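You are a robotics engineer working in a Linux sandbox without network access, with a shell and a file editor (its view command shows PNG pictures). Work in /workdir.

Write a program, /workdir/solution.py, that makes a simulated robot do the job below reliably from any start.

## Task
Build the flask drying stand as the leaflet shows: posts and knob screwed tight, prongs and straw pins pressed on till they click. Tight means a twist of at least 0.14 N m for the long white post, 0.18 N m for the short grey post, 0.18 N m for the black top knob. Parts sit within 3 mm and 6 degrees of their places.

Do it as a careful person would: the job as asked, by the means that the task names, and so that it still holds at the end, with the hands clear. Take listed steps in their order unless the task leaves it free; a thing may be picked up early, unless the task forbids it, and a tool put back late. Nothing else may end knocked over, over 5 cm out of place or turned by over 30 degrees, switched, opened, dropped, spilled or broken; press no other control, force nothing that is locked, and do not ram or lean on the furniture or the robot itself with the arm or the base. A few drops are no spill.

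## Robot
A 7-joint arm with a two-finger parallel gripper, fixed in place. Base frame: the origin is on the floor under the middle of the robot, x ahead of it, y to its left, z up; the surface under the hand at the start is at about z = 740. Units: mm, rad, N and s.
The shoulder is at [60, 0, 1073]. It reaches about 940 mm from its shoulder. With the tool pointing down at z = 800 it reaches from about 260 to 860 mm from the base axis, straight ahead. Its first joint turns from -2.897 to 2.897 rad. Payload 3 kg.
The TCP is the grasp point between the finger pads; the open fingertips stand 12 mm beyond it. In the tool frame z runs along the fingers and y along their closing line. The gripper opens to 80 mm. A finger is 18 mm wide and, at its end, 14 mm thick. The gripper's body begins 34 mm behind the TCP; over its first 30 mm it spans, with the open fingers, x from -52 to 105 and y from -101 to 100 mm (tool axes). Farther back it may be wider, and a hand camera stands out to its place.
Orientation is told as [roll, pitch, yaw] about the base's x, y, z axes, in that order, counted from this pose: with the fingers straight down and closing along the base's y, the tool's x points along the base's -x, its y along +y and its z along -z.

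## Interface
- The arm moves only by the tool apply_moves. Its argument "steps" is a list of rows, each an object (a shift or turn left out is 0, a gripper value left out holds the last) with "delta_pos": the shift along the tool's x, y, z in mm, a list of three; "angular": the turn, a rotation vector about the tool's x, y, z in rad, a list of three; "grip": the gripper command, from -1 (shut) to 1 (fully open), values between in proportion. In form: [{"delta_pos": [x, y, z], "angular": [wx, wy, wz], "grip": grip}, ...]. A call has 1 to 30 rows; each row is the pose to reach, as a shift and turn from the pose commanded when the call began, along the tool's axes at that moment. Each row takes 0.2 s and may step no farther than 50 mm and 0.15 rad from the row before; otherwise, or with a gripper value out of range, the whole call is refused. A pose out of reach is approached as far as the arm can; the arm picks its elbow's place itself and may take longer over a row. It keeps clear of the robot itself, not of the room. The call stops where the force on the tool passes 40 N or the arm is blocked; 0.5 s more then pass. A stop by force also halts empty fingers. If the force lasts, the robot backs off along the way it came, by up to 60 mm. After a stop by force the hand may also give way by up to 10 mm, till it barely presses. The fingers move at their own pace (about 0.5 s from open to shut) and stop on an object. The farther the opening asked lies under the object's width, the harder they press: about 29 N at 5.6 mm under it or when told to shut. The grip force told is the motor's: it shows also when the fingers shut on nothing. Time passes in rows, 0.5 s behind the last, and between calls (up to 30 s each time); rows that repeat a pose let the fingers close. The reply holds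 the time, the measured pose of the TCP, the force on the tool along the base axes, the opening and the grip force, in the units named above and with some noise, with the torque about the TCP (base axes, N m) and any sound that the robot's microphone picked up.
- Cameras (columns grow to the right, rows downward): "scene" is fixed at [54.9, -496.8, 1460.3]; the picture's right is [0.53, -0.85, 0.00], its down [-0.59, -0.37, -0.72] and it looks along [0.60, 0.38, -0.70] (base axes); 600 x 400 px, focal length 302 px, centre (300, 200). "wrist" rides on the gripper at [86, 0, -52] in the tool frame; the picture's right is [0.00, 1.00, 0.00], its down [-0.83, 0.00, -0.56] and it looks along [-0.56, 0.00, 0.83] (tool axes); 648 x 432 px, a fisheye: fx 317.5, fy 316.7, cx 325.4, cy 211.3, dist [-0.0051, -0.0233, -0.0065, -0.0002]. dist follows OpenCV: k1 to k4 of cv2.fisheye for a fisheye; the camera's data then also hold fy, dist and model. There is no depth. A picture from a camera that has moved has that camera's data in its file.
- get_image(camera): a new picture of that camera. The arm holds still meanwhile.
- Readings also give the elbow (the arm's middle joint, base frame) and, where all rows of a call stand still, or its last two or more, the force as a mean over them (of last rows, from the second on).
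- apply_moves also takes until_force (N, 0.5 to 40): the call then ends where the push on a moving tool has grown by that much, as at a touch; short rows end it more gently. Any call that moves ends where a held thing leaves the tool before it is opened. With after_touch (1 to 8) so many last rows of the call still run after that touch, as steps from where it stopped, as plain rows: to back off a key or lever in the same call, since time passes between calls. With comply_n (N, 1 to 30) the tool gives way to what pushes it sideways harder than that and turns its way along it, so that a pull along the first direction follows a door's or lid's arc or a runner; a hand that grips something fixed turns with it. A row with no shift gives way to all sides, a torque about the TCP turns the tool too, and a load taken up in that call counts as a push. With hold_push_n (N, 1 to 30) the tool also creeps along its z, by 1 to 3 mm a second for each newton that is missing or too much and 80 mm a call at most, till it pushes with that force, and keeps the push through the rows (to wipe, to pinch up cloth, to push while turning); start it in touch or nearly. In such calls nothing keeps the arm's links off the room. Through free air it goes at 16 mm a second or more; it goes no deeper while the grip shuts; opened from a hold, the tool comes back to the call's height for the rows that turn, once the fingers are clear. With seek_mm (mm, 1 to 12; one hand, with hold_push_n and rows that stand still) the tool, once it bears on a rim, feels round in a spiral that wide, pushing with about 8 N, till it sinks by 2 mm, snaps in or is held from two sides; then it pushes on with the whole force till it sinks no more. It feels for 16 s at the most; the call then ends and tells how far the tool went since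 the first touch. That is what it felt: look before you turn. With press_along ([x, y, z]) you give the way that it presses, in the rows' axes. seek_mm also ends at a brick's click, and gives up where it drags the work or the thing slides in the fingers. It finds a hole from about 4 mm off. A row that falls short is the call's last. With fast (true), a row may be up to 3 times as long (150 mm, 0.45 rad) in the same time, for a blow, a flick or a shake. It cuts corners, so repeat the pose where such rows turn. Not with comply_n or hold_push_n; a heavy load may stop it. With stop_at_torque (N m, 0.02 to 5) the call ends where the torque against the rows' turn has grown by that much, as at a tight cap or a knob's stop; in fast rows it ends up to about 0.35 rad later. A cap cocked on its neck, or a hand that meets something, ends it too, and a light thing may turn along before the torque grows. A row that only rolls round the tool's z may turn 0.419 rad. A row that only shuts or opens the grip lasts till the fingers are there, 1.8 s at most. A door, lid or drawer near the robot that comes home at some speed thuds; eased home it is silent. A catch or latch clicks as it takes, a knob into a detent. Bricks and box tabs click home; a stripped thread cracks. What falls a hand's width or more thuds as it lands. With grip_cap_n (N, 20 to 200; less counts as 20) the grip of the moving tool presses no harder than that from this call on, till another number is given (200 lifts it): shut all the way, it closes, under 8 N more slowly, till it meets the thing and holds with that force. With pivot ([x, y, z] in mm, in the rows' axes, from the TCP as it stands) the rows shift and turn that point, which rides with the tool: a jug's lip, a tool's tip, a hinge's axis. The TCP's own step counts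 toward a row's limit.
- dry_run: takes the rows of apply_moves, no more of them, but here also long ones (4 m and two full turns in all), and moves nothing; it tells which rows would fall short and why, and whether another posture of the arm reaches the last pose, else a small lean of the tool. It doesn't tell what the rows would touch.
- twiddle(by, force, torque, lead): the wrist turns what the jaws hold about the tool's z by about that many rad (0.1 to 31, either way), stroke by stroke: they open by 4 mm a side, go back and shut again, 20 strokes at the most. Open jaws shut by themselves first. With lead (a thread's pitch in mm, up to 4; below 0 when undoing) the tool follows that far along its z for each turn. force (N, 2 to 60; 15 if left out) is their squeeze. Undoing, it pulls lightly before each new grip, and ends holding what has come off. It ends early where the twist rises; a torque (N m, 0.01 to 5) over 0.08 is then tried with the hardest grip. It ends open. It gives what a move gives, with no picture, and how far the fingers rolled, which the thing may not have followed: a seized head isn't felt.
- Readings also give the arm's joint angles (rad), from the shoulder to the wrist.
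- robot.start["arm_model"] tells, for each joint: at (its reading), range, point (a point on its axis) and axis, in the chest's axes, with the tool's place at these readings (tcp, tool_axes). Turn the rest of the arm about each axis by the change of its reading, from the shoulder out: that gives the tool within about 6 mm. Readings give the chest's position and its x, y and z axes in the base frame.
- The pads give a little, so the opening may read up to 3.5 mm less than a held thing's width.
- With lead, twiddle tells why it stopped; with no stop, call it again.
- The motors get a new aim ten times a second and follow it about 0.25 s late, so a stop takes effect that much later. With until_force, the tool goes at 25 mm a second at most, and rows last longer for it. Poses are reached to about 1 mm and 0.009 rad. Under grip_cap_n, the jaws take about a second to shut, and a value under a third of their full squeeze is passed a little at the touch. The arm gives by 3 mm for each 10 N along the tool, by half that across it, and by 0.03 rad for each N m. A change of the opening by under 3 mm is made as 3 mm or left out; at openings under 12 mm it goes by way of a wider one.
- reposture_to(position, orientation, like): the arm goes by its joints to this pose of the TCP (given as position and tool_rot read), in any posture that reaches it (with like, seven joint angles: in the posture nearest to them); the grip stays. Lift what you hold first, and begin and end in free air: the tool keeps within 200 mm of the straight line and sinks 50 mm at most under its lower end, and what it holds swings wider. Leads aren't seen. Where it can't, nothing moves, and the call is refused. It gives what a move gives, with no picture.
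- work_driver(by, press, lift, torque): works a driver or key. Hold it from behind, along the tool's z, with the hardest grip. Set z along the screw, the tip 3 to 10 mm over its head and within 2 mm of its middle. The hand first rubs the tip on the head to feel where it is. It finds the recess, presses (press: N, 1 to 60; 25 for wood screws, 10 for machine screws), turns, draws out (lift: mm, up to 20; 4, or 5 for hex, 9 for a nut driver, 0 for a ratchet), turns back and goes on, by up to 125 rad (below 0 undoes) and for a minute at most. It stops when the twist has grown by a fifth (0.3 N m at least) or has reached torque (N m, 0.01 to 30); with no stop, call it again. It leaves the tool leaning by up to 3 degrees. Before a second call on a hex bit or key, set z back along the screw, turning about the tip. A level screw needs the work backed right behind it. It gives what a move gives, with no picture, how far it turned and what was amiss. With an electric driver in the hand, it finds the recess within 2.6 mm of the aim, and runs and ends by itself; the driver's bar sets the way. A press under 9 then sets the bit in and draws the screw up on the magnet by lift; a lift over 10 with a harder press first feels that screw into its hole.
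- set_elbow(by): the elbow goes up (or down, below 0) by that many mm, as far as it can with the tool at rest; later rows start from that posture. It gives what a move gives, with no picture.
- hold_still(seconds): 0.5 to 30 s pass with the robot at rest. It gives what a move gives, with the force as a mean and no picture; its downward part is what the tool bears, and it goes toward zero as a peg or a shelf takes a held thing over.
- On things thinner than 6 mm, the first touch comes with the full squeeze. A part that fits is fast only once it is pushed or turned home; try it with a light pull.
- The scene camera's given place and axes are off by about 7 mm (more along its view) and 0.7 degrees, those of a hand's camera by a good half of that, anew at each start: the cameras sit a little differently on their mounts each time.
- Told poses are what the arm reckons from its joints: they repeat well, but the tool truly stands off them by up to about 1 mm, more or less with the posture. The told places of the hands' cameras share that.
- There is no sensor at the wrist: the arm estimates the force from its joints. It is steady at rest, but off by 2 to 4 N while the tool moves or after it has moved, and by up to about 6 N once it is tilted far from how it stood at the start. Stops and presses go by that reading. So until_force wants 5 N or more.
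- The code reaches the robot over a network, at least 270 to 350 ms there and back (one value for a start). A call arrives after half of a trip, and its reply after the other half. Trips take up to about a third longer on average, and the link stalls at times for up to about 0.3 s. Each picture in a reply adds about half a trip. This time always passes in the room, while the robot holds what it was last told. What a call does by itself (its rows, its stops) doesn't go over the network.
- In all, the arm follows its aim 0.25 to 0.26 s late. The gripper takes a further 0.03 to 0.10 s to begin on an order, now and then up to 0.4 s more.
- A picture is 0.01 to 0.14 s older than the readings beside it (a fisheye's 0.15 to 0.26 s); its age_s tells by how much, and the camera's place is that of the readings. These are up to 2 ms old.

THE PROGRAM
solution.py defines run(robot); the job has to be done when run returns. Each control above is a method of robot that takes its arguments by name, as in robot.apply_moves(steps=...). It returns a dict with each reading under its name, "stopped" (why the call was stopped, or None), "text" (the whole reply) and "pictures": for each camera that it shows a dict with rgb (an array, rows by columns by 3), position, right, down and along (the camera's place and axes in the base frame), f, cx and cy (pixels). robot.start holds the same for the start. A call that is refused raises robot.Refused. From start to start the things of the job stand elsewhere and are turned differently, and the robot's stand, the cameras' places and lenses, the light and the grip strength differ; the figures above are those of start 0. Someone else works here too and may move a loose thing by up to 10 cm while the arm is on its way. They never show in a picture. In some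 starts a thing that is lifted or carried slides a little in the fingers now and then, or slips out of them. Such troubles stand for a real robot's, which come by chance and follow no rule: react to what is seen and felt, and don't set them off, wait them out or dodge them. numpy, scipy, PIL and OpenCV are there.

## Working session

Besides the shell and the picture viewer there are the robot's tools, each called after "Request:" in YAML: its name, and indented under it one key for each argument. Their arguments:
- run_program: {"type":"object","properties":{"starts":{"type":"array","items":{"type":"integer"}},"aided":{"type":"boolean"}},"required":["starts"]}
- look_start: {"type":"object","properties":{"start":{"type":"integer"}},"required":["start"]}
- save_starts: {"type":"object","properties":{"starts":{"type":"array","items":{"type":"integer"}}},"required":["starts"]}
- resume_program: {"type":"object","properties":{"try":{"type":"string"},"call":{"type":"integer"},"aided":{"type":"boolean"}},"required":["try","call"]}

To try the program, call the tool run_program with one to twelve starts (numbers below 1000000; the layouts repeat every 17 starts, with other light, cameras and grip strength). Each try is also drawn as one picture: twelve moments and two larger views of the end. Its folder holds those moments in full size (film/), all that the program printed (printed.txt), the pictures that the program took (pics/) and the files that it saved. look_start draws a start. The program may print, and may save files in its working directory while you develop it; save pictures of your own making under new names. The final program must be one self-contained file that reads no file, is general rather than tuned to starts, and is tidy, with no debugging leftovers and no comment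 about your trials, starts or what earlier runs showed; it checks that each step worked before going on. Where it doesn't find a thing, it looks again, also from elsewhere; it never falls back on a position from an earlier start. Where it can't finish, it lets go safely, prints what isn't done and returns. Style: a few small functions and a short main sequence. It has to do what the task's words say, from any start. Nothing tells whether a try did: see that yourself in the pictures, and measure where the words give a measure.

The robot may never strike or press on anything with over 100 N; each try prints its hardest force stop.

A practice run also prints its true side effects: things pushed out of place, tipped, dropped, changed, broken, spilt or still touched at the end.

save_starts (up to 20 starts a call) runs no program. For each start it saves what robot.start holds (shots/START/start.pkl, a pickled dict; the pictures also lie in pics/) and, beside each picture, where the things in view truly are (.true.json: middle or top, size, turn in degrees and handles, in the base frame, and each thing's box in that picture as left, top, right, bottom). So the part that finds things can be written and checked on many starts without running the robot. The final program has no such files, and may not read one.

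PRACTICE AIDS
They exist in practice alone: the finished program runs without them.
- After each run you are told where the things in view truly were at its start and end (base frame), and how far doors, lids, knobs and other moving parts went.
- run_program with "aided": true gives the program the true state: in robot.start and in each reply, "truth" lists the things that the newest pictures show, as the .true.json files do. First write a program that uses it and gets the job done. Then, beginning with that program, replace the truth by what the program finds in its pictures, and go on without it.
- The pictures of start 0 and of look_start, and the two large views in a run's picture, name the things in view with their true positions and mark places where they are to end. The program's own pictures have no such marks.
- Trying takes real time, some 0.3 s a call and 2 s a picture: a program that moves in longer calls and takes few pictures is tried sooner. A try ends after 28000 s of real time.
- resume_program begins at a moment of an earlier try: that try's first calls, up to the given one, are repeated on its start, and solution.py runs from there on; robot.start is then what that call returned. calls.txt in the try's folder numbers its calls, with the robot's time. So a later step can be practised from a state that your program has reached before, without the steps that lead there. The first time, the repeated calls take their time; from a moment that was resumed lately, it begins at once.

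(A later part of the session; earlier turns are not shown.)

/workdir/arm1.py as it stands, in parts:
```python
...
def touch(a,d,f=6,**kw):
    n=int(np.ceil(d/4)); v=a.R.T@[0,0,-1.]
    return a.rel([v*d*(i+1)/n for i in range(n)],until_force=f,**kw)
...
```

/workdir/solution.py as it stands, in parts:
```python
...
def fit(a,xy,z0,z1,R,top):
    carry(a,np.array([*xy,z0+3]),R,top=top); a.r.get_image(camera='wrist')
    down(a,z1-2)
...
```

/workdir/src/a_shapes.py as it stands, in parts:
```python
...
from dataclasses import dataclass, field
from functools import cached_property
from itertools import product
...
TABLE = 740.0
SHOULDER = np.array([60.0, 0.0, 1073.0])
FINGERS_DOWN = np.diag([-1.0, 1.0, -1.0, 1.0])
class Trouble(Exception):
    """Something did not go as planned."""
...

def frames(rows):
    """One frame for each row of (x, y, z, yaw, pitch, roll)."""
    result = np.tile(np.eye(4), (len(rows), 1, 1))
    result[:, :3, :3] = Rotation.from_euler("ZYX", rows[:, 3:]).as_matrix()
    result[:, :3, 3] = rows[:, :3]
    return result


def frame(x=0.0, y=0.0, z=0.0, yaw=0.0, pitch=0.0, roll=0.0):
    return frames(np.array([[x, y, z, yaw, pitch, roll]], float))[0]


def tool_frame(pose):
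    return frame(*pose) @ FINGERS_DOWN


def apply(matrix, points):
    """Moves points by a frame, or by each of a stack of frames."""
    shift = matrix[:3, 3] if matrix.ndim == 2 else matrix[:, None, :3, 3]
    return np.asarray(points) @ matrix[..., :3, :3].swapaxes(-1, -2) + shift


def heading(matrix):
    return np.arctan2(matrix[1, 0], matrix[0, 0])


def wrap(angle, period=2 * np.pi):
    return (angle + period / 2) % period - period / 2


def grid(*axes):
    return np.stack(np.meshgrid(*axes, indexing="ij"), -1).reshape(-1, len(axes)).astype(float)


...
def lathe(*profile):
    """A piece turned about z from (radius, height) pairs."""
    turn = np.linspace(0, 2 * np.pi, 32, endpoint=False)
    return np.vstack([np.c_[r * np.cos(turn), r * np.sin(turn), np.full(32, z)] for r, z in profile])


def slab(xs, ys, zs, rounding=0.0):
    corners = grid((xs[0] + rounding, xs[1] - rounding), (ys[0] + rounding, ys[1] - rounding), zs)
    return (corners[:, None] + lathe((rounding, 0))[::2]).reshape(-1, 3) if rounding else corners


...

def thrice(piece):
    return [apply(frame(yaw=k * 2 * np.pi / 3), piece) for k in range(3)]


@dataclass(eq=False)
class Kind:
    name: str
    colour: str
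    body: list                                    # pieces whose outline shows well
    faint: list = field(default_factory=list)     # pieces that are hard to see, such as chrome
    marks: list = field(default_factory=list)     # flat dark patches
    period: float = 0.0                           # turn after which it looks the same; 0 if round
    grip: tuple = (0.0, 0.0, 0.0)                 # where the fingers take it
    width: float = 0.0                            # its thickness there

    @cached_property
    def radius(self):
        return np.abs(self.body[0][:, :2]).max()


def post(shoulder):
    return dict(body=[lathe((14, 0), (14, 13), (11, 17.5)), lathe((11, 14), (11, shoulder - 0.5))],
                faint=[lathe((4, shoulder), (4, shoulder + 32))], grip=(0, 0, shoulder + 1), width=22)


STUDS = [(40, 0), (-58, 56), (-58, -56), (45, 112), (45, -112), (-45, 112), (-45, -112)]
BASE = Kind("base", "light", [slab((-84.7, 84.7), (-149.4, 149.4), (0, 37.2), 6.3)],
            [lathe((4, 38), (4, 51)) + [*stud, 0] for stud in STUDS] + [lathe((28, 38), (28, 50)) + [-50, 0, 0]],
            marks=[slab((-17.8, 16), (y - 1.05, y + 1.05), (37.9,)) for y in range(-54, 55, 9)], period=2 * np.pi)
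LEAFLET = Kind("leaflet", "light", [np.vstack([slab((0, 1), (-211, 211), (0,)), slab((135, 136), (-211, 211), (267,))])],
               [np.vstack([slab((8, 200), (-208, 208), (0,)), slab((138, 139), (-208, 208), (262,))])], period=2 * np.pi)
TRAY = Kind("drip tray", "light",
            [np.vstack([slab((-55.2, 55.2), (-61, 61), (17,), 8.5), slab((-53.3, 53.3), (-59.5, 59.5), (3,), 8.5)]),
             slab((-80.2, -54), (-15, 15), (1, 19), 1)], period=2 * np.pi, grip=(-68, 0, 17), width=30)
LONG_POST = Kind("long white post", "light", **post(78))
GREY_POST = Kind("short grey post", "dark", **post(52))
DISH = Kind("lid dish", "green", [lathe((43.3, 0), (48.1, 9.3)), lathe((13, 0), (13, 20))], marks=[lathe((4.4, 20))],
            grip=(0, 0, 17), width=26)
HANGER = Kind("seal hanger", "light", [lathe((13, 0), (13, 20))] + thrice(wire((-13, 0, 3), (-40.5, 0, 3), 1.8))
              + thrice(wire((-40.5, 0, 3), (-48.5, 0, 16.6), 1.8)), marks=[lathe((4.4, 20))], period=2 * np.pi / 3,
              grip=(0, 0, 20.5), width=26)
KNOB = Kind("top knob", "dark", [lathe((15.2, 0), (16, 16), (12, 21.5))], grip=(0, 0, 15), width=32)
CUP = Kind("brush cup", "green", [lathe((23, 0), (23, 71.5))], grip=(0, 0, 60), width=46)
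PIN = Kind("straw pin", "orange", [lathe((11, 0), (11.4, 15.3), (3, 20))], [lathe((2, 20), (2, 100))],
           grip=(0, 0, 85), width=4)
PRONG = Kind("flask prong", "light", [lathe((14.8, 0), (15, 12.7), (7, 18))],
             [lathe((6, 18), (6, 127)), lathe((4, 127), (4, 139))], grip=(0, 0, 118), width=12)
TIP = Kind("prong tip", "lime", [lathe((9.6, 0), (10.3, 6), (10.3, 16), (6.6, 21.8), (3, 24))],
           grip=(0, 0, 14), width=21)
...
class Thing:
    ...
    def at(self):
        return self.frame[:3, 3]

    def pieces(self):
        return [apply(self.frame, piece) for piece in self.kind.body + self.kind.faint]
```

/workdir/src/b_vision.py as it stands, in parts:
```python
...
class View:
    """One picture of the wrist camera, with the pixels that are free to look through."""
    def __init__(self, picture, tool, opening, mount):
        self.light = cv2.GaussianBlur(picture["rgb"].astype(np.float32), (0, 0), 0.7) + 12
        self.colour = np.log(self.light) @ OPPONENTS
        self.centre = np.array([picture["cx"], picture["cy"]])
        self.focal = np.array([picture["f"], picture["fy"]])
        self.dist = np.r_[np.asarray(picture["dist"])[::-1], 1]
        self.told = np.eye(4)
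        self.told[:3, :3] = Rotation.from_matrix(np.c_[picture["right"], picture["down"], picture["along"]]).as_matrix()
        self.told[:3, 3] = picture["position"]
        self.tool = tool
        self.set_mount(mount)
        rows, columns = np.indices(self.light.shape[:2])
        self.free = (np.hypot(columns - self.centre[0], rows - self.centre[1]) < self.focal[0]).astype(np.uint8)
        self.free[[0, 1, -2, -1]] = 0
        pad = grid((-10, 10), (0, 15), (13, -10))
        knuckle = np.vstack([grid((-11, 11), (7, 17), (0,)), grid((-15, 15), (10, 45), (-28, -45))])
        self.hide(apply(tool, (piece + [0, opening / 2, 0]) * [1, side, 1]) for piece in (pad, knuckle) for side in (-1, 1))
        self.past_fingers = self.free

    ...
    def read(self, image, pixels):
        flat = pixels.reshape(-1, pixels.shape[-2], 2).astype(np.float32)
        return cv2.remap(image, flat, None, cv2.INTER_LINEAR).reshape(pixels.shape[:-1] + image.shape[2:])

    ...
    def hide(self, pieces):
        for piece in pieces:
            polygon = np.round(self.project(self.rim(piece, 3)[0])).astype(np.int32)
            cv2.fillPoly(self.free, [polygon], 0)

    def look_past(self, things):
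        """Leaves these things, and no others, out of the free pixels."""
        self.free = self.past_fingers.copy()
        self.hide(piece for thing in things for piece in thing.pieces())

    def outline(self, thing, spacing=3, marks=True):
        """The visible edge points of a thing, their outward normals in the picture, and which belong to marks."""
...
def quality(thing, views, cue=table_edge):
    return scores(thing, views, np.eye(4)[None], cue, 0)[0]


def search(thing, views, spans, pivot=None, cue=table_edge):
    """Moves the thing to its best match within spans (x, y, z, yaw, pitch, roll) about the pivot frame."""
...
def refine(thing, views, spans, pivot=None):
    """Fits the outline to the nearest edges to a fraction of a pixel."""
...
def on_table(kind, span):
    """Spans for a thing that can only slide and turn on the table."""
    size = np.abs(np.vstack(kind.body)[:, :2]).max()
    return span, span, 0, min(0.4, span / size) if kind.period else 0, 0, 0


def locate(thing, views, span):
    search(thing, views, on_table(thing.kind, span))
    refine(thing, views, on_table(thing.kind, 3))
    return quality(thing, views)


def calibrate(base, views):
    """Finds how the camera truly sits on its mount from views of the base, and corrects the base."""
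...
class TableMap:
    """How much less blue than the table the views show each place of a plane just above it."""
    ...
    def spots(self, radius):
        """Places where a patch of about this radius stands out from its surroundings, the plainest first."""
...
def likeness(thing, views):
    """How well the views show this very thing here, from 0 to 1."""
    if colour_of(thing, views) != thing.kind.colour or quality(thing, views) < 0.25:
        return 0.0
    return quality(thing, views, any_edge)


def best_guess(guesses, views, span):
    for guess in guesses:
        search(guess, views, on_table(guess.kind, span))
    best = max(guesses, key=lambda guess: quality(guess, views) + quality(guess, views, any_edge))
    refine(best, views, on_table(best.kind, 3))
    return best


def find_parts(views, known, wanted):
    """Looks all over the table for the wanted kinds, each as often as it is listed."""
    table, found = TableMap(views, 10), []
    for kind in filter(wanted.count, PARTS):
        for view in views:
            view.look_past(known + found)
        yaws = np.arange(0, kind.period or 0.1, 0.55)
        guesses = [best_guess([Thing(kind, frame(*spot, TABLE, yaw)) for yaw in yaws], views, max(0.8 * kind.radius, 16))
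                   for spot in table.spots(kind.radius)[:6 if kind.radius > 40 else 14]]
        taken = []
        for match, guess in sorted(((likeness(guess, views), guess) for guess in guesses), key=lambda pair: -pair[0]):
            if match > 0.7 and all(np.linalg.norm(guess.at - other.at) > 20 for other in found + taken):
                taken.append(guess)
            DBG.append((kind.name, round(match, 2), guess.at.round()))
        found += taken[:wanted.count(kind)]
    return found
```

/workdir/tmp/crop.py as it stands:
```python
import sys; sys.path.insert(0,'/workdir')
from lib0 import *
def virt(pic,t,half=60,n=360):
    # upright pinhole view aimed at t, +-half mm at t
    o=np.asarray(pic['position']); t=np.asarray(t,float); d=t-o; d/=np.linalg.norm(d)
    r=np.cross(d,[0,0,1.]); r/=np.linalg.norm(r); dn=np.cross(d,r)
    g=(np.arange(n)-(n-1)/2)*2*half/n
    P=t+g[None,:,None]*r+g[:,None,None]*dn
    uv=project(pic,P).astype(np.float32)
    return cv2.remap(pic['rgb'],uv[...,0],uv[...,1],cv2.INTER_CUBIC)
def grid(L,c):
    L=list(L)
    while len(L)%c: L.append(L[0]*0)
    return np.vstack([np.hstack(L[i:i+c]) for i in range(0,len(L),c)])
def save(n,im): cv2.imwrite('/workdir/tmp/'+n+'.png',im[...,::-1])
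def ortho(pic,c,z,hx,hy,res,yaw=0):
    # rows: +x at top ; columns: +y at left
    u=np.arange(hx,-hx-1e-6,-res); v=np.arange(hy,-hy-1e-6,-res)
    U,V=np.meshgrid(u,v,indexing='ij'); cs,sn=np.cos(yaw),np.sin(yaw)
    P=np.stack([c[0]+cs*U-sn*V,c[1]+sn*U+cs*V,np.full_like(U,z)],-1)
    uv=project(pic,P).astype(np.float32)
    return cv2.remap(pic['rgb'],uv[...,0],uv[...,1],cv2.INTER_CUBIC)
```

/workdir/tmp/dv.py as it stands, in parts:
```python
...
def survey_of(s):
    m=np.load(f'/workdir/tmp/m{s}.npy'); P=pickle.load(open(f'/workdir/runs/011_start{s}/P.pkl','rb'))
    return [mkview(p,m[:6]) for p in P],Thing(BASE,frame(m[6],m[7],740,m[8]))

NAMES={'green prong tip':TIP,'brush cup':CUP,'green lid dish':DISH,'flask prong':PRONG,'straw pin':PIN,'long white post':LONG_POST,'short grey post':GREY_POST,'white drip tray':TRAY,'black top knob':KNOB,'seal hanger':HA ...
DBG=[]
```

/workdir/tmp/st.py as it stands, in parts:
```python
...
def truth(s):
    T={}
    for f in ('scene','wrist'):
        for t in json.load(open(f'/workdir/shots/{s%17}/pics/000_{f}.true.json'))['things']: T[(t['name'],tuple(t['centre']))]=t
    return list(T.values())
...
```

```bash
cd /workdir && python - <<'E'
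a=open('src/a_shapes.py').read()
a=a.replace('''def frames(rows):
    """One frame for each row of (x, y, z, yaw, pitch, roll)."""
    result = np.tile(np.eye(4), (len(rows), 1, 1))
    result[:, :3, :3] = Rotation.from_euler("ZYX", rows[:, 3:]).as_matrix()
''','''def frames(rows):
    """One frame for each row of (x, y, z, yaw, pitch) or (x, y, z, yaw, pitch, roll)."""
    result = np.tile(np.eye(4), (len(rows), 1, 1))
    result[:, :3, :3] = Rotation.from_euler("ZYX"[:rows.shape[1] - 3], rows[:, 3:]).as_matrix()
''')
a=a.replace('''def thrice(piece):
    return [apply(frame(yaw=k * 2 * np.pi / 3), piece) for k in range(3)]
''','''def thrice(piece):
    return [apply(frame(yaw=k * 2 * np.pi / 3), piece) for k in range(3)]


def skin(pieces, spacing):
    """Points all over the surface of the pieces."""
    found = []
    for piece in pieces:
        planes = ConvexHull(piece).equations
        points = grid(*[np.linspace(a, b, int((b - a) / spacing) + 2) for a, b in zip(piece.min(0), piece.max(0))])
        outside = points @ planes[:, :3].T + planes[:, 3]
        depth = outside.max(1)
        found.append((points - depth[:, None] * planes[outside.argmax(1), :3])[np.abs(depth) < spacing / 2])
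    return np.vstack(found)


def fingers(opening):
    pad = slab((-9, 9), (0, 14), (-10, 12))
    knuckle = np.vstack([grid((-10, 10), (7, 16), (0,)), grid((-14, 14), (10, 44), (-28, -45))])
    return [(piece + [0, opening / 2, 0]) * [1, side, 1] for piece in (pad, knuckle) for side in (-1, 1)]


PALM = slab((-34, 34), (-103, 103), (-50, -33))
HOUSING = [slab((-34, 34), (-103, 103), (-130, -33)), slab((-61, -25), (-51, 51), (-110, -49)),
           slab((25, 120), (-21, 21), (-125, -34)), lathe((52, -130), (52, -250))]
''')
a=a.replace('''        return np.abs(self.body[0][:, :2]).max()

''','''        return np.abs(self.body[0][:, :2]).max()

    @cached_property
    def skin(self):
        return skin(self.body + self.faint, 6)

''')
a=a.replace("from functools import cached_property","from functools import cached_property, lru_cache")
open('src/a_shapes.py','w').write(a)
b=open('src/b_vision.py').read()
i=b.index("        pad = grid("); j=b.index("        self.past_fingers")
b=b[:i]+"        self.hide(apply(tool, piece) for piece in fingers(opening + 2) + fingers(opening) + [PALM])\n"+b[j:]
b=b.replace("            DBG.append((kind.name, round(match, 2), guess.at.round()))\n","")
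b=b.replace('''def find_parts(views, known, wanted):
    """Looks all over the table for the wanted kinds, each as often as it is listed."""
    table, found = TableMap(views, 10), []
''','''def find_parts(table, views, known, wanted):
    """Looks all over the table for the wanted kinds, each as often as it is listed."""
    found = []
''')
open('src/b_vision.py','w').write(b)
E
cat > src/c_reach.py <<'E'


# ---------------------------------------------------------------- reach and room

REACH = 713.0          # from the shoulder to the wrist
TIGHT, ROOMY = 6.0, 16.0
UPWARD = np.array([[0, 0, z, 0, 0] for z in (0, 15, 30, 60, 90, 120)], float)


def unit(vectors):
    return vectors / np.linalg.norm(vectors, axis=-1, keepdims=True)


def azimuth(points):
    return np.arctan2(points[..., 1] - SHOULDER[1], points[..., 0] - SHOULDER[0])


def limbs(poses):
    """Where the elbow and the wrist are, the wrist's hinge axis and its bend, for each pose."""
    along = (frames(poses) @ FINGERS_DOWN)[:, :3, 2]
    flange = poses[:, :3] - 207 * along - SHOULDER
    hinge = unit(np.cross(along, flange))
    wrist = flange - 88 * np.cross(hinge, along)
    span = np.minimum(np.linalg.norm(wrist, axis=1), 719)[:, None]
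    ahead = unit(wrist)
    up = unit([0, 0, 1] - ahead * ahead[:, 2:])
    part = (span ** 2 + 326.6 ** 2 - 392.8 ** 2) / (2 * span)
    elbow = part * ahead + np.sqrt(np.maximum(326.6 ** 2 - part ** 2, 0)) * up
    forearm = unit(unit(wrist - elbow) - 0.21 * up)
    bend = np.arctan2((np.cross(along, forearm) * hinge).sum(1), (along * forearm).sum(1))
    return elbow + SHOULDER, wrist + SHOULDER, hinge, bend


def attainable(poses):
    _, wrist, _, bend = limbs(poses)
    span, roll = np.linalg.norm(wrist - SHOULDER, axis=1), azimuth(wrist) - poses[:, 3]
    return (span < REACH) & (span > 260) & (roll > -3.35) & (roll < 1.7) & (bend > np.where(span > 600, -0.35, 0.1))


def within_reach(poses):
    """The poses, each drawn toward the robot as far as is needed."""
    poses = np.array(poses, float)
    for _ in range(3):
        wrist = limbs(poses)[1] - SHOULDER
        poses[:, :2] -= np.maximum(np.linalg.norm(wrist, axis=1) - REACH, 0)[:, None] * unit(wrist[:, :2])
    return poses


def between(start, end, stride):
    """Poses on the straight way to the end, at most stride apart; a stride of 42 also turns 0.13 rad."""
    count = max(np.linalg.norm(end[:3] - start[:3]), 323 * np.linalg.norm(end[3:] - start[3:])) / stride
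    return np.linspace(start, end, int(count) + 2)[1:]


@lru_cache
def hand_skin(opening):
    return np.vstack([skin(HOUSING, 9), skin(fingers(opening), 5)])


class Room:
    """Tells how much air there is between the arm and some things on the table."""

    def __init__(self, things):
        points = np.vstack([apply(thing.frame, thing.kind.skin) for thing in things])
        self.tree, self.top = cKDTree(points, balanced_tree=False), points[:, 2].max()

    def distances(self, points, limit):
        found = np.full(points.shape[:-1], float(limit))
        near = points[..., 2] < self.top + limit
        found[near] = np.minimum(self.tree.query(points[near], distance_upper_bound=limit)[0], limit)
        return found

    def gaps(self, poses, load):
        """The least gap at each pose, for the forearm and for the points of load in the tool's frame."""
        elbow, wrist, hinge, _ = limbs(poses)
        balls = np.stack([wrist + share * (elbow - wrist) + side * hinge
                          for share, side in product((0, 0.15, 0.3, 0.45, 0.7, 1), (-45, 0, 45))], 1)
        points = apply(frames(poses) @ FINGERS_DOWN, load)
        gaps = np.minimum(self.distances(points, 25).min(1), self.distances(balls, 90).min(1) - 65)
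        return np.where(points[..., 2].min(1) > TABLE + 1, gaps, 0)

    def gaps_along(self, poses, way, load):
        swept = within_reach((poses[:, None] + way).reshape(-1, 5))
        return self.gaps(swept, load).reshape(len(poses), -1).min(1)

    def ranked(self, poses, way, opening):
        """The poses that the arm can take and leave along the way, as (gap, pose) with the best first."""
        poses = poses[attainable(poses) & attainable(poses + way[1])] if len(poses) else poses
        if not len(poses):
            return []
        gaps = self.gaps_along(poses, way, hand_skin(opening))
        order = np.argsort(1.5 * np.abs(poses[:, 3] - azimuth(poses)) - gaps)
        return [(gaps[k], poses[k]) for k in order if gaps[k] >= TIGHT]

    def route(self, start, end, load):
        """Up, across and down, as low as it can be done with air to spare."""
        for height in np.arange(max(start[2], end[2], TABLE + 60), 1250, 25):
            first, last = (np.r_[pose[:2], height, pose[3:]] for pose in (start, end))
            across = within_reach(np.vstack([first, between(first, last, 20)]))
            lowest = apply(frames(across) @ FINGERS_DOWN, load)[..., 2].min()
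            if lowest > TABLE + 20 and self.gaps(across, load).min() >= ROOMY:
                return first, last
        raise Trouble("no free way for the arm")


# ---------------------------------------------------------------- choosing how to take and place a part

STYLES = [(sign * pitch, 0) for pitch in (0, 0.15, 0.3, 0.45, 0.6, 0.78, 0.95) for sign in (1, -1)][1:] + [(0.78, 6), (0.95, 7)]
YAWS = np.radians(np.arange(-100, 200, 10))


def opening_for(kind):
    return kind.width + 18


def grips(thing, style, yaws):
    """Tool poses that take the thing in a style: a pitch, and how far short of it the tool stays."""
    pitch, short = style
    point = apply(thing.frame, thing.kind.grip)
    point[2] = max(point[2], point[2] + (12 * np.cos(pitch) + 9 * abs(np.sin(pitch)) - 12) * (point[2] < TABLE + 25))
    return np.array([[*point + short * np.array([np.cos(yaw), np.sin(yaw), 0]), yaw, pitch] for yaw in yaws])


def holding(hold, point, yaws):
    """Tool poses that stand a held thing upright on a point; hold is its frame in the tool's."""
    poses = grid([0], [0], [0], yaws, [np.arctan2(hold[0, 2], -hold[2, 2])])
    poses[:, :3] = point - apply(frames(poses) @ FINGERS_DOWN, hold[None, :3, 3])[:, 0]
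    return poses


def yaws_for(hold, goal, period):
    """The tool's yaws that give a held thing the goal's heading."""
    if not period:
        return azimuth(goal[:3, 3]) + YAWS
    level = tool_frame(holding(hold, np.zeros(3), [0])[0]) @ hold
    return wrap(heading(goal) - heading(level), period) + period * np.arange(-2, 3)


@dataclass
class Move:
    thing: Thing
    style: tuple
    pick: np.ndarray
    place: np.ndarray
    way: np.ndarray
    gap: float

    def hindered_by(self, other):
        room, hand = Room([other]), hand_skin(opening_for(self.thing.kind))
        return min(room.gaps_along(self.pick[None], UPWARD, hand), room.gaps_along(self.place[None], self.way, hand)) < 12


def plan_move(thing, goals, period, way, styles, room):
    """The straightest grip, and the first of the goals, that leave the arm enough room; or None."""
    kind, best = thing.kind, None
    yaws = heading(thing.frame) + np.pi * np.arange(-2, 3) if kind is TRAY else azimuth(thing.at) + YAWS
    for style in styles:
        for pick_gap, pick in room.ranked(grips(thing, style, yaws), UPWARD, opening_for(kind))[:None if period else 1]:
            hold = np.linalg.inv(tool_frame(pick)) @ thing.frame
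            places = (room.ranked(holding(hold, goal[:3, 3], yaws_for(hold, goal, period)), way, opening_for(kind))
                      for goal in goals)
            for place_gap, place in next(filter(None, places), [])[:1]:
                if best is None or min(pick_gap, place_gap) > best.gap + 3:
                    best = Move(thing, style, pick, place, way, min(pick_gap, place_gap))
        if best and best.gap >= 12:
            break
    return best
E
cat > src/d_arm.py <<'E'


# ---------------------------------------------------------------- the arm

class Arm:
    """The robot, moved by tool poses, with its latest readings and what it holds."""

    def __init__(self, robot):
        self.robot = robot
        self.opening = 80.0
        self.mount = np.zeros(6)
        self.held = None        # a Thing, with its frame in the tool's
        self.clicked = False
        self.note(robot.start)

    def note(self, reply):
        self.reply = reply
        roll, pitch, yaw = reply["tool_rot"]
        self.tool = frame(*reply["position"], yaw, pitch, roll) @ FINGERS_DOWN
        near = azimuth(self.tool[:3, 3]) - reply["joint angles"][6]
        self.pose = np.r_[reply["position"], near + wrap(yaw - near), pitch]
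        self.clicked |= "heard: snap" in reply["text"]

    def rows(self, rows, **limits):
        """Runs rows of (shift, turn) in the tool's axes; tells why they stopped, if they did."""
        grip = self.opening / 40 - 1
        steps = [{"delta_pos": list(map(float, row[:3])), "angular": list(map(float, row[3:])), "grip": grip} for row in rows]
        self.note(self.robot.apply_moves(steps=steps, **limits))
        if self.held and not self.grips(self.held.kind):
            kind, self.held = self.held.kind, None
            raise Trouble(f"the {kind.name} slipped out of the fingers")
        return self.reply["stopped"]

    def follow(self, poses, **limits):
        for first in range(0, len(poses), 22):
            moves = np.linalg.inv(self.tool) @ frames(poses[first:first + 22]) @ FINGERS_DOWN
            stopped = self.rows(np.c_[moves[:, :3, 3], Rotation.from_matrix(moves[:, :3, :3]).as_rotvec()], **limits)
            if stopped:
                return stopped

    def move(self, *corners, stride=42):
        """Goes through free air from corner to corner."""
        ends = np.vstack([self.pose, *corners])
        legs = [np.vstack([between(a, b, stride), b]) for a, b in zip(ends, ends[1:]) if np.abs(b - a).max() > 0]
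        poses = within_reach(np.vstack(legs))
        stopped = self.follow(poses)
        if stopped or np.abs((self.pose - poses[-1]) / [8, 8, 8, 0.08, 0.08]).max() > 1:
            raise Trouble(f"the arm did not get through: {stopped or 'out of its reach'}")

    def settle(self, pose):
        """Goes exactly to a pose close by."""
        for _ in range(3):
            self.move(pose, stride=12)
            if np.abs((self.pose - pose) / [0.4, 0.4, 0.6, 0.006, 0.006]).max() < 1:
                break

    def travel(self, pose, room):
        load = hand_skin(max(self.opening, self.reply["grip_width"]) // 4 * 4 + 4)
        if self.held:
            load = np.vstack([load, apply(self.held.frame, self.held.kind.skin)])
        self.move(*room.route(self.pose, pose, load))
        self.move(pose, stride=28)

    def jaws(self, opening):
        self.opening = opening
        self.rows(np.zeros((1, 6)))

    def grips(self, kind):
        return abs(self.reply["grip_width"] - (kind.width - 1.1)) < 2

    def release(self):
        kind, self.held = self.held.kind, None
        self.jaws(opening_for(kind))

    def press(self, force):
        self.rows(np.zeros((4, 6)), hold_push_n=force, press_along=list(map(float, -self.tool[2, :3])))

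    def roll(self, by, lead=0.0, **limits):
        """Turns about the tool's own axis, following a thread of this lead."""
        turns = np.linspace(0, by, int(abs(by) / 0.4) + 2)[1:]
        return self.rows(np.outer(turns, [0, 0, lead / (2 * np.pi), 0, 0, 1]), **limits)

    def twist(self):
        self.note(self.robot.hold_still(seconds=0.5))
        return self.reply["wrist_torque"][2]

    def look(self):
        picture = self.robot.get_image(camera="wrist")["pictures"]["wrist"]
        return View(picture, self.tool, self.reply["grip_width"], self.mount)
E
cat > src/e_bench.py <<'E'


# ---------------------------------------------------------------- what is on the table

OVERVIEW = np.array([(500, 330, 1080, 0, 0.3), (520, 0, 1080, 0, 0.3), (500, -330, 1080, 0, 0.3),
                     (660, -330, 1080, 0, 0), (680, 0, 1080, 0, 0), (660, 330, 1080, 0, 0)])
ELSEWHERE = [(0, 0, 0, 0, 0), (50, 130, -20, 0.6, 0), (50, -130, -20, -0.6, 0)]
OVER_BASE = np.array([(-70, 0, 230, 0, -0.2), (0, 0, 230, 1.4, 0.15), (0, 0, 230, -1.4, 0.15), (0, 0, 185, 0, 0.3)])


class Bench:
    """The base, the leaflet, the loose parts and the steps that are done."""

    def __init__(self):
        self.base = self.leaflet = self.table = None
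        self.loose, self.done = [], []

    def fitted(self, steps):
        return [Thing(step.kind, self.base.frame @ step.seat) for step in steps]

    def fixed(self):
        return [self.base, self.leaflet] + self.fitted(self.done)

    def without(self, thing=None):
        return [other for other in self.fixed() + self.loose if other is not thing]

    def in_lane(self, points):
        """Which points lie where the tray slides in."""
        u, v, _ = apply(np.linalg.inv(self.base.frame), points).T
        return (u > -240) & (u < -85) & (np.abs(v) < 72)

    def free_places(self, thing):
        """Frames on the table where the thing could wait, the handiest first."""
        i, j = np.nonzero(self.table.inland[::8, ::8] > 110)
        points = np.c_[self.table.xs[8 * i], self.table.ys[8 * j], np.full(len(i), TABLE)]
        others = np.vstack([apply(other.frame, other.kind.skin) for other in self.without(thing)])
        air = cKDTree(others[:, :2]).query(points[:, :2])[0] - np.linalg.norm(thing.kind.skin[:, :2], axis=1).max()
        u, v, _ = apply(np.linalg.inv(self.base.frame), points).T
        radius, way = np.linalg.norm((points - SHOULDER)[:, :2], axis=1), np.linalg.norm(points - thing.at, axis=1)
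        cost = 0.2 * way + 2 * np.maximum(100 - air, 0) + 4 * np.maximum(radius - 730, 0) + 2 * np.maximum(380 - radius, 0)
        usable = (air > 25) & (way > 40) & (np.abs(v) > np.where(u < -200, 150, 240))
        return [frame(*points[k]) for k in np.argsort(cost) if usable[k]]

    def confirm(self, view, target=None):
        """Checks that the loose parts near the camera are where they were, and sharpens the target's place."""
        for thing in self.loose:
            if np.linalg.norm(apply(view.inverse, thing.at)) > 420 and thing is not target:
                continue
            view.look_past(self.without(thing))
            if thing is target:
                locate(thing, [view], 7)
                there = likeness(thing, [view]) > 0.6
            else:
                there = len(view.outline(thing)[0]) < 25 or locate(Thing(thing.kind, thing.frame), [view], 4) > 0.2
            if not there:
                raise Trouble(f"the {thing.kind.name} is not where it was")


def look_from(arm, poses):
    views = []
    for pose in poses:
        arm.move(pose)
        views.append(arm.look())
    return views


def find_base(arm, bench):
    """Finds the base and the leaflet, and how the camera sits; returns the views of the whole table."""
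    arm.jaws(80)
    views = []
    for shift in ELSEWHERE:
        views += look_from(arm, OVERVIEW + shift)
        guesses = [Thing(BASE, frame(*spot, TABLE)) for spot in TableMap(views, 38).spots(140)[:3]]
        bench.base = guesses and best_guess(guesses, views, 60)
        if guesses and quality(bench.base, views) > 0.3:
            break
    else:
        raise Trouble("the base is nowhere to be seen")
    arm.mount = calibrate(bench.base, views + look_from(arm, OVER_BASE + [*bench.base.at, 0, 0]))
    for view in views:
        view.look_past([bench.base])
    bench.leaflet = best_guess([Thing(LEAFLET, bench.base.frame @ frame(145, v)) for v in (-60, 0, 60)], views, 50)
    return views


def take_stock(arm, bench, views=()):
    """Finds every part that is not yet fitted, from more places as long as one is missing."""
    wanted = [step.kind for step in STEPS if step not in bench.done]
    for shift in ELSEWHERE:
        if not views or any(shift):
            arm.jaws(80)
            arm.move(np.r_[arm.pose[:2], max(arm.pose[2], 1060), arm.pose[3:]])
            views = [*views, *look_from(arm, OVERVIEW + shift)]
        for view in views:
            view.look_past(bench.fitted(bench.done))
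        locate(bench.base, views, 20)
        for view in views:
            view.look_past(bench.fixed())
        bench.table = TableMap(views, 10)
        bench.loose = find_parts(bench.table, views, bench.fixed(), wanted)
        if len(bench.loose) == len(wanted):
            break
E
cat > src/f_steps.py <<'E'


# ---------------------------------------------------------------- moving parts about

def raised(pose, by):
    return pose + [0, 0, by, 0, 0]


def pick_up(arm, bench, move):
    thing, pick = move.thing, move.pick
    arm.jaws(opening_for(thing.kind))
    arm.travel(raised(pick, 120), Room(bench.without()))
    for lift in (120, 45):
        arm.move(raised(pick, lift), stride=20)
        before = heading(thing.frame)
        bench.confirm(arm.look(), thing)
        pick = grips(thing, move.style, [pick[3] + wrap(heading(thing.frame) - before)])[0]
    arm.move(raised(pick, 12), stride=12)
    arm.settle(pick)
    hold = np.linalg.inv(arm.tool) @ thing.frame
    hold[1, 3] -= apply(hold, thing.kind.grip)[1]
    arm.jaws(0)
    if not arm.grips(thing.kind):
        raise Trouble(f"the fingers did not get the {thing.kind.name}")
    bench.loose.remove(thing)
    arm.held = Thing(thing.kind, hold)
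    arm.move(raised(pick, 15), stride=8)


def see_held(arm, view):
    """Corrects where the held part sits in the fingers; tells whether it is still as it was taken."""
    view.look_past([])
    seen = Thing(arm.held.kind, arm.tool @ arm.held.frame)
    before = seen.at.copy()
    search(seen, [view], on_table(seen.kind, 3), cue=any_edge)
    refine(seen, [view], on_table(seen.kind, 1.5))
    arm.held.frame = np.linalg.inv(arm.tool) @ seen.frame
    return np.linalg.norm(seen.at - before) < 3 and quality(seen, [view], any_edge) > 0.5


def lower(arm, pose):
    """Goes down gently, till the pose or a touch."""
    arm.follow(between(arm.pose, pose, 1.6), until_force=10)


def set_aside(arm, bench, place):
    """Stands the held part on the table."""
    arm.travel(raised(place, 25), Room(bench.without()))
    view = arm.look()
    see_held(arm, view)
    arm.move(raised(place, 8), stride=8)
    lower(arm, raised(place, -1))
    standing = arm.tool @ arm.held.frame
    bench.loose.append(Thing(arm.held.kind, frame(*standing[:2, 3], TABLE, heading(standing))))
    arm.release()
    arm.move(raised(arm.pose, 30), stride=12)


def make_way(arm, bench, things, plan, depth=0):
    """A move that plan finds for one of the things, after parking whatever hinders it; or None."""
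    for _ in range(5 if depth < 3 else 0):
        move = next(filter(None, (plan(thing, Room(bench.without(thing))) for thing in things)), None)
        if move:
            return move
        move = next(filter(None, (plan(thing, Room(bench.fixed())) for thing in things)), None)
        hindering = [other for other in bench.loose if move and other is not move.thing and move.hindered_by(other)]
        if not hindering:
            return None
        park(arm, bench, hindering[0], depth + 1)
        things = [thing for thing in things if thing in bench.loose]


def park(arm, bench, thing, depth=0):
    def plan(part, room):
        return plan_move(part, bench.free_places(part), 0, UPWARD, STYLES, room)

    move = make_way(arm, bench, [thing], plan, depth)
    if not move:
        raise Trouble(f"the {thing.kind.name} cannot be reached")
    pick_up(arm, bench, move)
    set_aside(arm, bench, move.place)


def clear_the_way(arm, bench):
    """Parks the parts that stand in the tray's way, or that the finished stand would shut in."""
    finished = Room([bench.base, bench.leaflet] + bench.fitted(STEPS))
    for thing in list(bench.loose):
        if thing.kind is TRAY or thing not in bench.loose:
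            continue
        picks = (finished.ranked(grips(thing, style, azimuth(thing.at) + YAWS), UPWARD, opening_for(thing.kind)) for style in STYLES)
        if bench.in_lane(apply(thing.frame, thing.kind.skin)).any() or not any(gap > 12 for found in picks for gap, _ in found):
            park(arm, bench, thing)


def fetch(arm, bench, step):
    """Picks up a part for the step in a grip that suits its seat; returns the tool's yaw at the seat."""
    def plan(part, room):
        return plan_move(part, [goal], step.kind.period, step.way(bench.base), styles, room)

    goal = bench.base.frame @ step.seat
    styles = [style for style in STYLES if abs(style[0]) <= step.lean and not style[1]]
    for _ in range(4):
        parts = sorted((thing for thing in bench.loose if thing.kind is step.kind), key=lambda t: np.linalg.norm(t.at - goal[:3, 3]))
        if not parts:
            raise Trouble(f"no {step.kind.name} is to be seen")
        move = make_way(arm, bench, parts, plan)
        if move:
            pick_up(arm, bench, move)
            return move.place[3]
        park(arm, bench, next(thing for thing in bench.loose if thing.kind is step.kind))
    raise Trouble(f"no grip on the {step.kind.name} suits its seat")


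def seated(arm, bench, step, yaw):
    """The tool's pose, near this yaw, with the held part on its seat."""
    goal = bench.base.frame @ step.seat
    if step.kind.period:
        yaw = min(yaws_for(arm.held.frame, goal, step.kind.period), key=lambda other: abs(other - yaw))
    return holding(arm.held.frame, goal[:3, 3], [yaw])[0]


def line_up(arm, bench, step, yaw):
    """Brings the held part just before its seat by sight; returns the tool's pose with the part seated."""
    arm.travel(raised(seated(arm, bench, step, yaw) + step.entry(bench.base), 25), Room(bench.without()))
    for lift in (25, 0):
        arm.move(raised(seated(arm, bench, step, yaw) + step.entry(bench.base), lift), stride=10)
        view = arm.look()
        if not see_held(arm, view):
            raise Trouble(f"the {step.kind.name} slid in the fingers")
        view.look_past(bench.loose + bench.fitted(bench.done) + [Thing(step.kind, arm.tool @ arm.held.frame)])
        if locate(bench.base, [view], 7) < 0.3:
            raise Trouble("the base is not where it was")
    seat = seated(arm, bench, step, yaw)
    arm.settle(seat + step.entry(bench.base))
    return seat


# ---------------------------------------------------------------- fitting

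def engage(arm, step, seat, coax=0):
    """Lowers the part over its stud; where it lands on the rim, tries again a little to each side."""
    around = [(radius * np.cos(turn), radius * np.sin(turn)) for radius in (2.2, 4) for turn in np.arange(6) * 2.1 + radius]
    for shift in [(0, 0)] + around:
        aim = seat + [*shift, 0, 0, 0]
        if any(shift):
            arm.move(np.r_[arm.pose[:2], seat[2] + step.guide + 3, seat[3:]], stride=4)
            arm.settle(raised(aim, step.guide + 3))
        lower(arm, raised(aim, -1.5))
        if coax:
            arm.press(coax)
        if arm.pose[2] - seat[2] < step.guide - 3:
            return
    raise Trouble(f"the {step.kind.name} does not go on")


def slide_in(arm, step, seat):
    for _ in range(3):
        if not arm.follow(between(arm.pose, seat, 4), until_force=12):
            break
    if np.linalg.norm(arm.pose[:2] - seat[:2]) > 2:
        raise Trouble("the tray does not go into its slot")
    arm.settle(seat)


def put_on(arm, step, seat):
    engage(arm, step, seat)
    if arm.pose[2] - seat[2] > 1.5:
        arm.press(10)
    if arm.pose[2] - seat[2] > 2:
        raise Trouble(f"the {step.kind.name} sticks on its way down")


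def push_on(arm, step, seat):
    engage(arm, step, seat, coax=16)
    if arm.pose[2] - seat[2] > 1:
        arm.press(22)
    if arm.pose[2] - seat[2] > 2:
        raise Trouble(f"the {step.kind.name} does not go home")


def click_on(arm, step, seat):
    arm.clicked = False
    engage(arm, step, seat)
    for force in (16, 22, 28, 32):
        if not arm.clicked:
            arm.press(force)
    if not arm.clicked:
        raise Trouble(f"the {step.kind.name} does not click")


def screw_on(arm, step, seat):
    """Turns the part home stroke by stroke, till two strokes in a row end on a firm twist."""
    engage(arm, step, seat, coax=6)
    axis = (arm.tool @ arm.held.frame)[:2, 3]
    arm.release()
    firm = 0
    for _ in range(16):
        arm.roll(-3.2 - arm.reply["joint angles"][6])
        arm.settle(np.r_[axis, max(arm.pose[2], seat[2] - 1), arm.pose[3], 0])
        arm.jaws(0)
        if not arm.grips(step.kind):
            raise Trouble(f"the {step.kind.name} came off its thread")
        arm.roll(1.2 if firm else 4.7, lead=1.25)
        loaded = arm.twist()
        arm.jaws(opening_for(step.kind))
        firm = firm + 1 if loaded - arm.twist() > 0.22 else 0
        if firm == 2:
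            return
    raise Trouble(f"the {step.kind.name} does not get tight")


@dataclass(eq=False)
class Step:
    kind: Kind
    seat: np.ndarray      # in the base's frame
    fit: object
    guide: float          # how far before its seat the part meets its stud or slot
    lean: float           # the most that the tool may lean while fitting it

    def entry(self, base):
        back = -base.frame[:3, 0] if self.fit is slide_in else np.array([0, 0, 1])
        return np.r_[(self.guide + 4) * back, 0, 0]

    def way(self, base):
        return np.vstack([np.outer((0, 0.5), self.entry(base)), self.entry(base) + UPWARD])


PRONGS = [(45, -112), (45, 112), (-45, -112), (-45, 112)]
STEPS = [Step(TRAY, frame(-29, 0, 10), slide_in, 114, 0.3),
         Step(LONG_POST, frame(40, 0, 38), screw_on, 12, 0),
         Step(DISH, frame(40, 0, 116), put_on, 32, 0.45),
         Step(GREY_POST, frame(40, 0, 136), screw_on, 12, 0),
         Step(HANGER, frame(40, 0, 188, 0.03), put_on, 32, 0.45),
         Step(KNOB, frame(40, 0, 208), screw_on, 12, 0),
         Step(CUP, frame(-50, 0, 38), put_on, 12, 0.6),
         *[Step(PIN, frame(-58, v, 38), click_on, 13, 0.45) for v in (-56, 56)],
         *[Step(PRONG, frame(u, v, 38), click_on, 13.5, 0.6) for u, v in PRONGS],
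         *[Step(TIP, frame(u, v, 166), push_on, 11, 0.6) for u, v in PRONGS]]


def carry_out(arm, bench, step):
    if step.kind is TRAY:
        clear_the_way(arm, bench)
    yaw = fetch(arm, bench, step)
    step.fit(arm, step, line_up(arm, bench, step, yaw))
    if arm.held:
        arm.release()
    bench.done.append(step)
    arm.move(raised(arm.pose, 45), stride=12)


def recover(arm, bench):
    """Frees the hand, standing a held part on the table, and lifts it clear."""
    if not arm.held:
        arm.jaws(max(arm.opening, min(arm.reply["grip_width"] + 18, 80)))
    arm.move(raised(arm.pose, 45), stride=12)
    if arm.held:
        held, room = Thing(arm.held.kind, arm.tool @ arm.held.frame), Room(bench.without())
        places = (room.ranked(holding(arm.held.frame, goal[:3, 3], yaws_for(arm.held.frame, goal, 0)), UPWARD, opening_for(held.kind))
                  for goal in bench.free_places(held))
        set_aside(arm, bench, next(filter(None, places))[0][1])


def run(robot):
    arm, bench = Arm(robot), Bench()
    try:
        take_stock(arm, bench, find_base(arm, bench))
        for step in STEPS:
            for attempt in range(3):
                try:
                    carry_out(arm, bench, step)
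                    break
                except Trouble as trouble:
                    print(f"Trying again: {trouble}.")
                    recover(arm, bench)
                    take_stock(arm, bench)
            if step not in bench.done:
                raise Trouble(f"the {step.kind.name} could not be fitted")
    except (Trouble, robot.Refused) as trouble:
        print(f"Stopped: {trouble}.")
    arm.move(np.r_[arm.pose[:2], 1060, arm.pose[3:]], OVERVIEW[1])
    left = [step.kind.name for step in STEPS if step not in bench.done]
    print(f"Not done: {', '.join(left)}." if left else "The stand is built.")
E
cd tmp && cat > t7.py <<'E'
from dv import *
import time
W=[s.kind for s in STEPS]
for s in eval(sys.argv[1]):
    V,B=survey_of(s); V=V[:6]; t0=time.time()
    for v in V: v.look_past([B])
    L=best_guess([Thing(LEAFLET,B.frame@frame(145,y,0)) for y in (-60,0,60)],V,50)
    for v in V: v.look_past([B,L])
    M=TableMap(V,10); F=find_parts(M,V,[B,L],W); T=truth(s)
    d=[min([np.linalg.norm(f.at[:2]-t['centre'][:2]) for t in T if NAMES[t['name']] is f.kind]+[99]) for f in F]
    print(s,len(F),round(time.time()-t0,1),np.round(d).astype(int))
    pickle.dump([(t.kind.name,t.frame) for t in [B,L]+F],open(f'w{s}.pkl','wb')); np.save(f'in{s}.npy',M.inland)
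E
python t7.py "range(1,7)" > o1.txt 2>&1 & python t7.py "range(7,13)" > o2.txt 2>&1; wait; cat o1.txt o2.txt
```

```text
1 17 25.0 [14  0  0  1  1  1  1  0  1 12  0  0  1  3  0 99  1]
2 17 18.1 [11  1  2  1  2  2  2  2  1 13  2  1  2  2  1 99  2]
3 17 19.5 [12  0  1  1  1  1  1  1  0 11  1  1  1  2  1 99  1]
4 17 20.5 [13  0  0  1  1  1  0  0  1 12  1  1  0  0  0 99  0]
5 17 19.6 [12  1  0  1  1  1  0  0  1 11  1  1  1  1  1 99  0]
6 17 18.6 [13  1  1  0  1  0  0  1  2 12  1  2  2  0  2 99  0]
7 17 23.3 [12  1  1  2  1  1  2  2  1 13  2  2  1  1  1 99  1]
8 17 18.6 [12  1  1  2  2  2  2  2  1 13  1  1  2  1  1 99  1]
9 17 21.9 [14  1  1  1  1  1  2  2  1 12  1  1  1  1  1 99  2]
10 17 19.0 [13  1  2  2  2  2  2  1  1 12  2  2  2  2  2 99  2]
11 17 18.2 [13  1  0  2  2  1  1  1  2 14  2  2  1  1  2 99  1]
12 17 17.5 [13  0  1  1  0  1  1  0  1 11  1  1  1  1  1 99  1]
```

```bash
cd /workdir/tmp && cat > t10.py <<'E'
import dv
from dv import *
import time
K={k.name:k for k in PARTS+(BASE,LEAFLET)}
class A: held=None; pose=OVERVIEW[1]
def load(arm,k): 
    l=hand_skin(opening_for(k))
    return np.vstack([l,apply(arm.held.frame,k.skin)]) if arm.held else l
def pick_up(arm,bench,m):
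    r=Room(bench.without()).route(arm.pose,raised(m.pick,120),load(arm,m.thing.kind))
    arm.held=Thing(m.thing.kind,np.linalg.inv(tool_frame(m.pick))@m.thing.frame); bench.loose.remove(m.thing); arm.pose=raised(m.pick,15); arm.m=m
    print('   %-16s'%m.thing.kind.name,m.thing.at[:2].round(),m.style,'yaw %4.0f ->%4.0f'%(np.degrees(m.pick[3]),np.degrees(m.place[3])),'gap %.0f'%m.gap,end=' ')
def set_aside(arm,bench,place):
    r=Room(bench.without()).route(arm.pose,raised(place,25),load(arm,arm.held.kind))
    f=tool_frame(place)@arm.held.frame; bench.loose.append(Thing(arm.held.kind,f)); arm.held=None; arm.pose=raised(place,30); print('PARK',f[:2,3].round(),'h %.0f'%r[0][2],'t %.0f'%(time.time()-t0))
dv.pick_up=pick_up; dv.set_aside=set_aside
for s in eval(sys.argv[1]):
    W=[Thing(K[n],f) for n,f in pickle.load(open(f'w{s}.pkl','rb'))]; b=Bench(); b.base,b.leaflet=W[:2]; b.loose=W[2:]
    b.table=TableMap.__new__(TableMap); b.table.inland=np.load(f'in{s}.npy'); arm=A(); t0=time.time(); print('START',s,b.base.at)
    try:
        clear_the_way(arm,b)
        for st in STEPS:
            yaw=fetch(arm,b,st); p=raised(seated(arm,b,st,yaw)+st.entry(b.base),25)
            r=Room(b.without()).route(arm.pose,p,load(arm,st.kind)); print('h %.0f'%r[0][2],'t %.0f'%(time.time()-t0)); arm.held=None; arm.pose=raised(arm.m.place,45); b.done.append(st)
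    except Trouble as e: print('TROUBLE',e)
E
timeout 550 python t10.py "[1,10]" > o1.txt 2>&1 & timeout 550 python t10.py "[4,6]" > o2.txt 2>&1; wait; cat o1.txt o2.txt
```

```text
START 1 [725.03  80.72 740.  ]
   short grey post  [597. -15.] (0, 0) yaw   -2 -> -33 gap 25 PARK [ 384. -212.] h 818 t 8
   prong tip        [585.  50.] (0, 0) yaw    5 ->  16 gap 14 PARK [432. -92.] h 800 t 9
   flask prong      [894. 384.] (0.95, 7) yaw  215 -> 102 gap 15 PARK [360. 556.] h 1033 t 10
   drip tray        [441. 309.] (0, 0) yaw  -28 ->  36 gap 25 PARK [432. 268.] h 800 t 11
   drip tray        [432. 268.] (0, 0) yaw   36 ->  40 gap 25 PARK [384. 268.] h 800 t 12
   drip tray        [384. 268.] (0, 0) yaw   40 ->  44 gap 25 PARK [336. 268.] h 800 t 12
   drip tray        [336. 268.] (0, 0) yaw   44 ->  40 gap 25 PARK [384. 268.] h 800 t 13
TROUBLE no grip on the drip tray suits its seat
START 10 [ 773.69 -219.67  740.  ]
   prong tip        [ 592. -208.] (0, 0) yaw   29 -> -57 gap 13 PARK [ 432. -572.] h 800 t 1
   prong tip        [ 560. -288.] (0, 0) yaw  -30 ->  13 gap 25 PARK [576. 220.] h 825 t 1
   lid dish         [ 485. -421.] (0, 0) yaw  -45 -> -47 gap 25 PARK [ 432. -404.] h 800 t 2
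   long white post  [ 816. -427.] (0.45, 0) yaw  131 -> -38 gap 25 PARK [ 528. -524.] h 894 t 3
   seal hanger      [ 655. -508.] (0, 0) yaw  -50 -> -20 gap 25 PARK [ 624. -476.] h 800 t 4
   prong tip        [ 785. -504.] (0.78, 6) yaw  125 ->-143 gap 11 PARK [ 384. -644.] h 900 t 5
   flask prong      [ 904. -275.] (0.6, 0) yaw  142 -> -37 gap 25 PARK [624.  28.] h 933 t 7
   drip tray        [466.  56.] (0, 0) yaw   99 ->  15 gap 25 PARK [432. 100.] h 800 t 8
   drip tray        [432. 100.] (0, 0) yaw   15 ->   8 gap 25 PARK [432.  52.] h 800 t 9
   drip tray        [432.  52.] (0, 0) yaw    8 ->  15 gap 25 PARK [432. 100.] h 800 t 9
   drip tray        [432. 100.] (0, 0) yaw   15 ->   8 gap 25 PARK [432.  52.] h 800 t 10
TROUBLE no grip on the drip tray suits its seat
START 4 [725.06 -20.04 740.  ]
   flask prong      [564. -40.] (0, 0) yaw  -15 ->  36 gap 25 PARK [432. 268.] h 908 t 4
   top knob         [482. -53.] (0, 0) yaw  -37 ->  -1 gap 25 PARK [ 456. -236.] h 825 t 6
   drip tray        [501.  95.] (0, 0) yaw   28 ->  62 gap 13 PARK [240. 340.] h 925 t 6
   drip tray        [240. 340.] (0, 0) yaw   62 ->  65 gap 25 PARK [240. 388.] h 800 t 7
   drip tray        [240. 388.] (0, 0) yaw   65 ->  62 gap 25 PARK [240. 340.] h 800 t 7
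   drip tray        [240. 340.] (0, 0) yaw   62 ->  65 gap 25 PARK [240. 388.] h 800 t 7
TROUBLE no grip on the drip tray suits its seat
START 6 [775.18 -70.58 740.  ]
   prong tip        [640. -70.] (0, 0) yaw   23 -> -44 gap 10 PARK [ 384. -308.] h 925 t 7
   prong tip        [533. -37.] (0, 0) yaw  -45 ->  31 gap 25 PARK [432. 220.] h 800 t 8
   flask prong      [ 609. -140.] (0, 0) yaw  -14 -> -52 gap 25 PARK [ 408. -452.] h 908 t 9
   drip tray        [550.  97.] (0, 0) yaw  -55 ->  13 gap 13 PARK [504. 100.] h 800 t 10
   drip tray        [504. 100.] (0, 0) yaw   13 -> -19 gap 25 PARK [552. 100.] h 800 t 10
   drip tray        [552. 100.] (0, 0) yaw  -19 ->  13 gap 25 PARK [504. 100.] h 800 t 10
   drip tray        [504. 100.] (0, 0) yaw   13 -> -19 gap 25 PARK [552. 100.] h 800 t 11
TROUBLE no grip on the drip tray suits its seat
```

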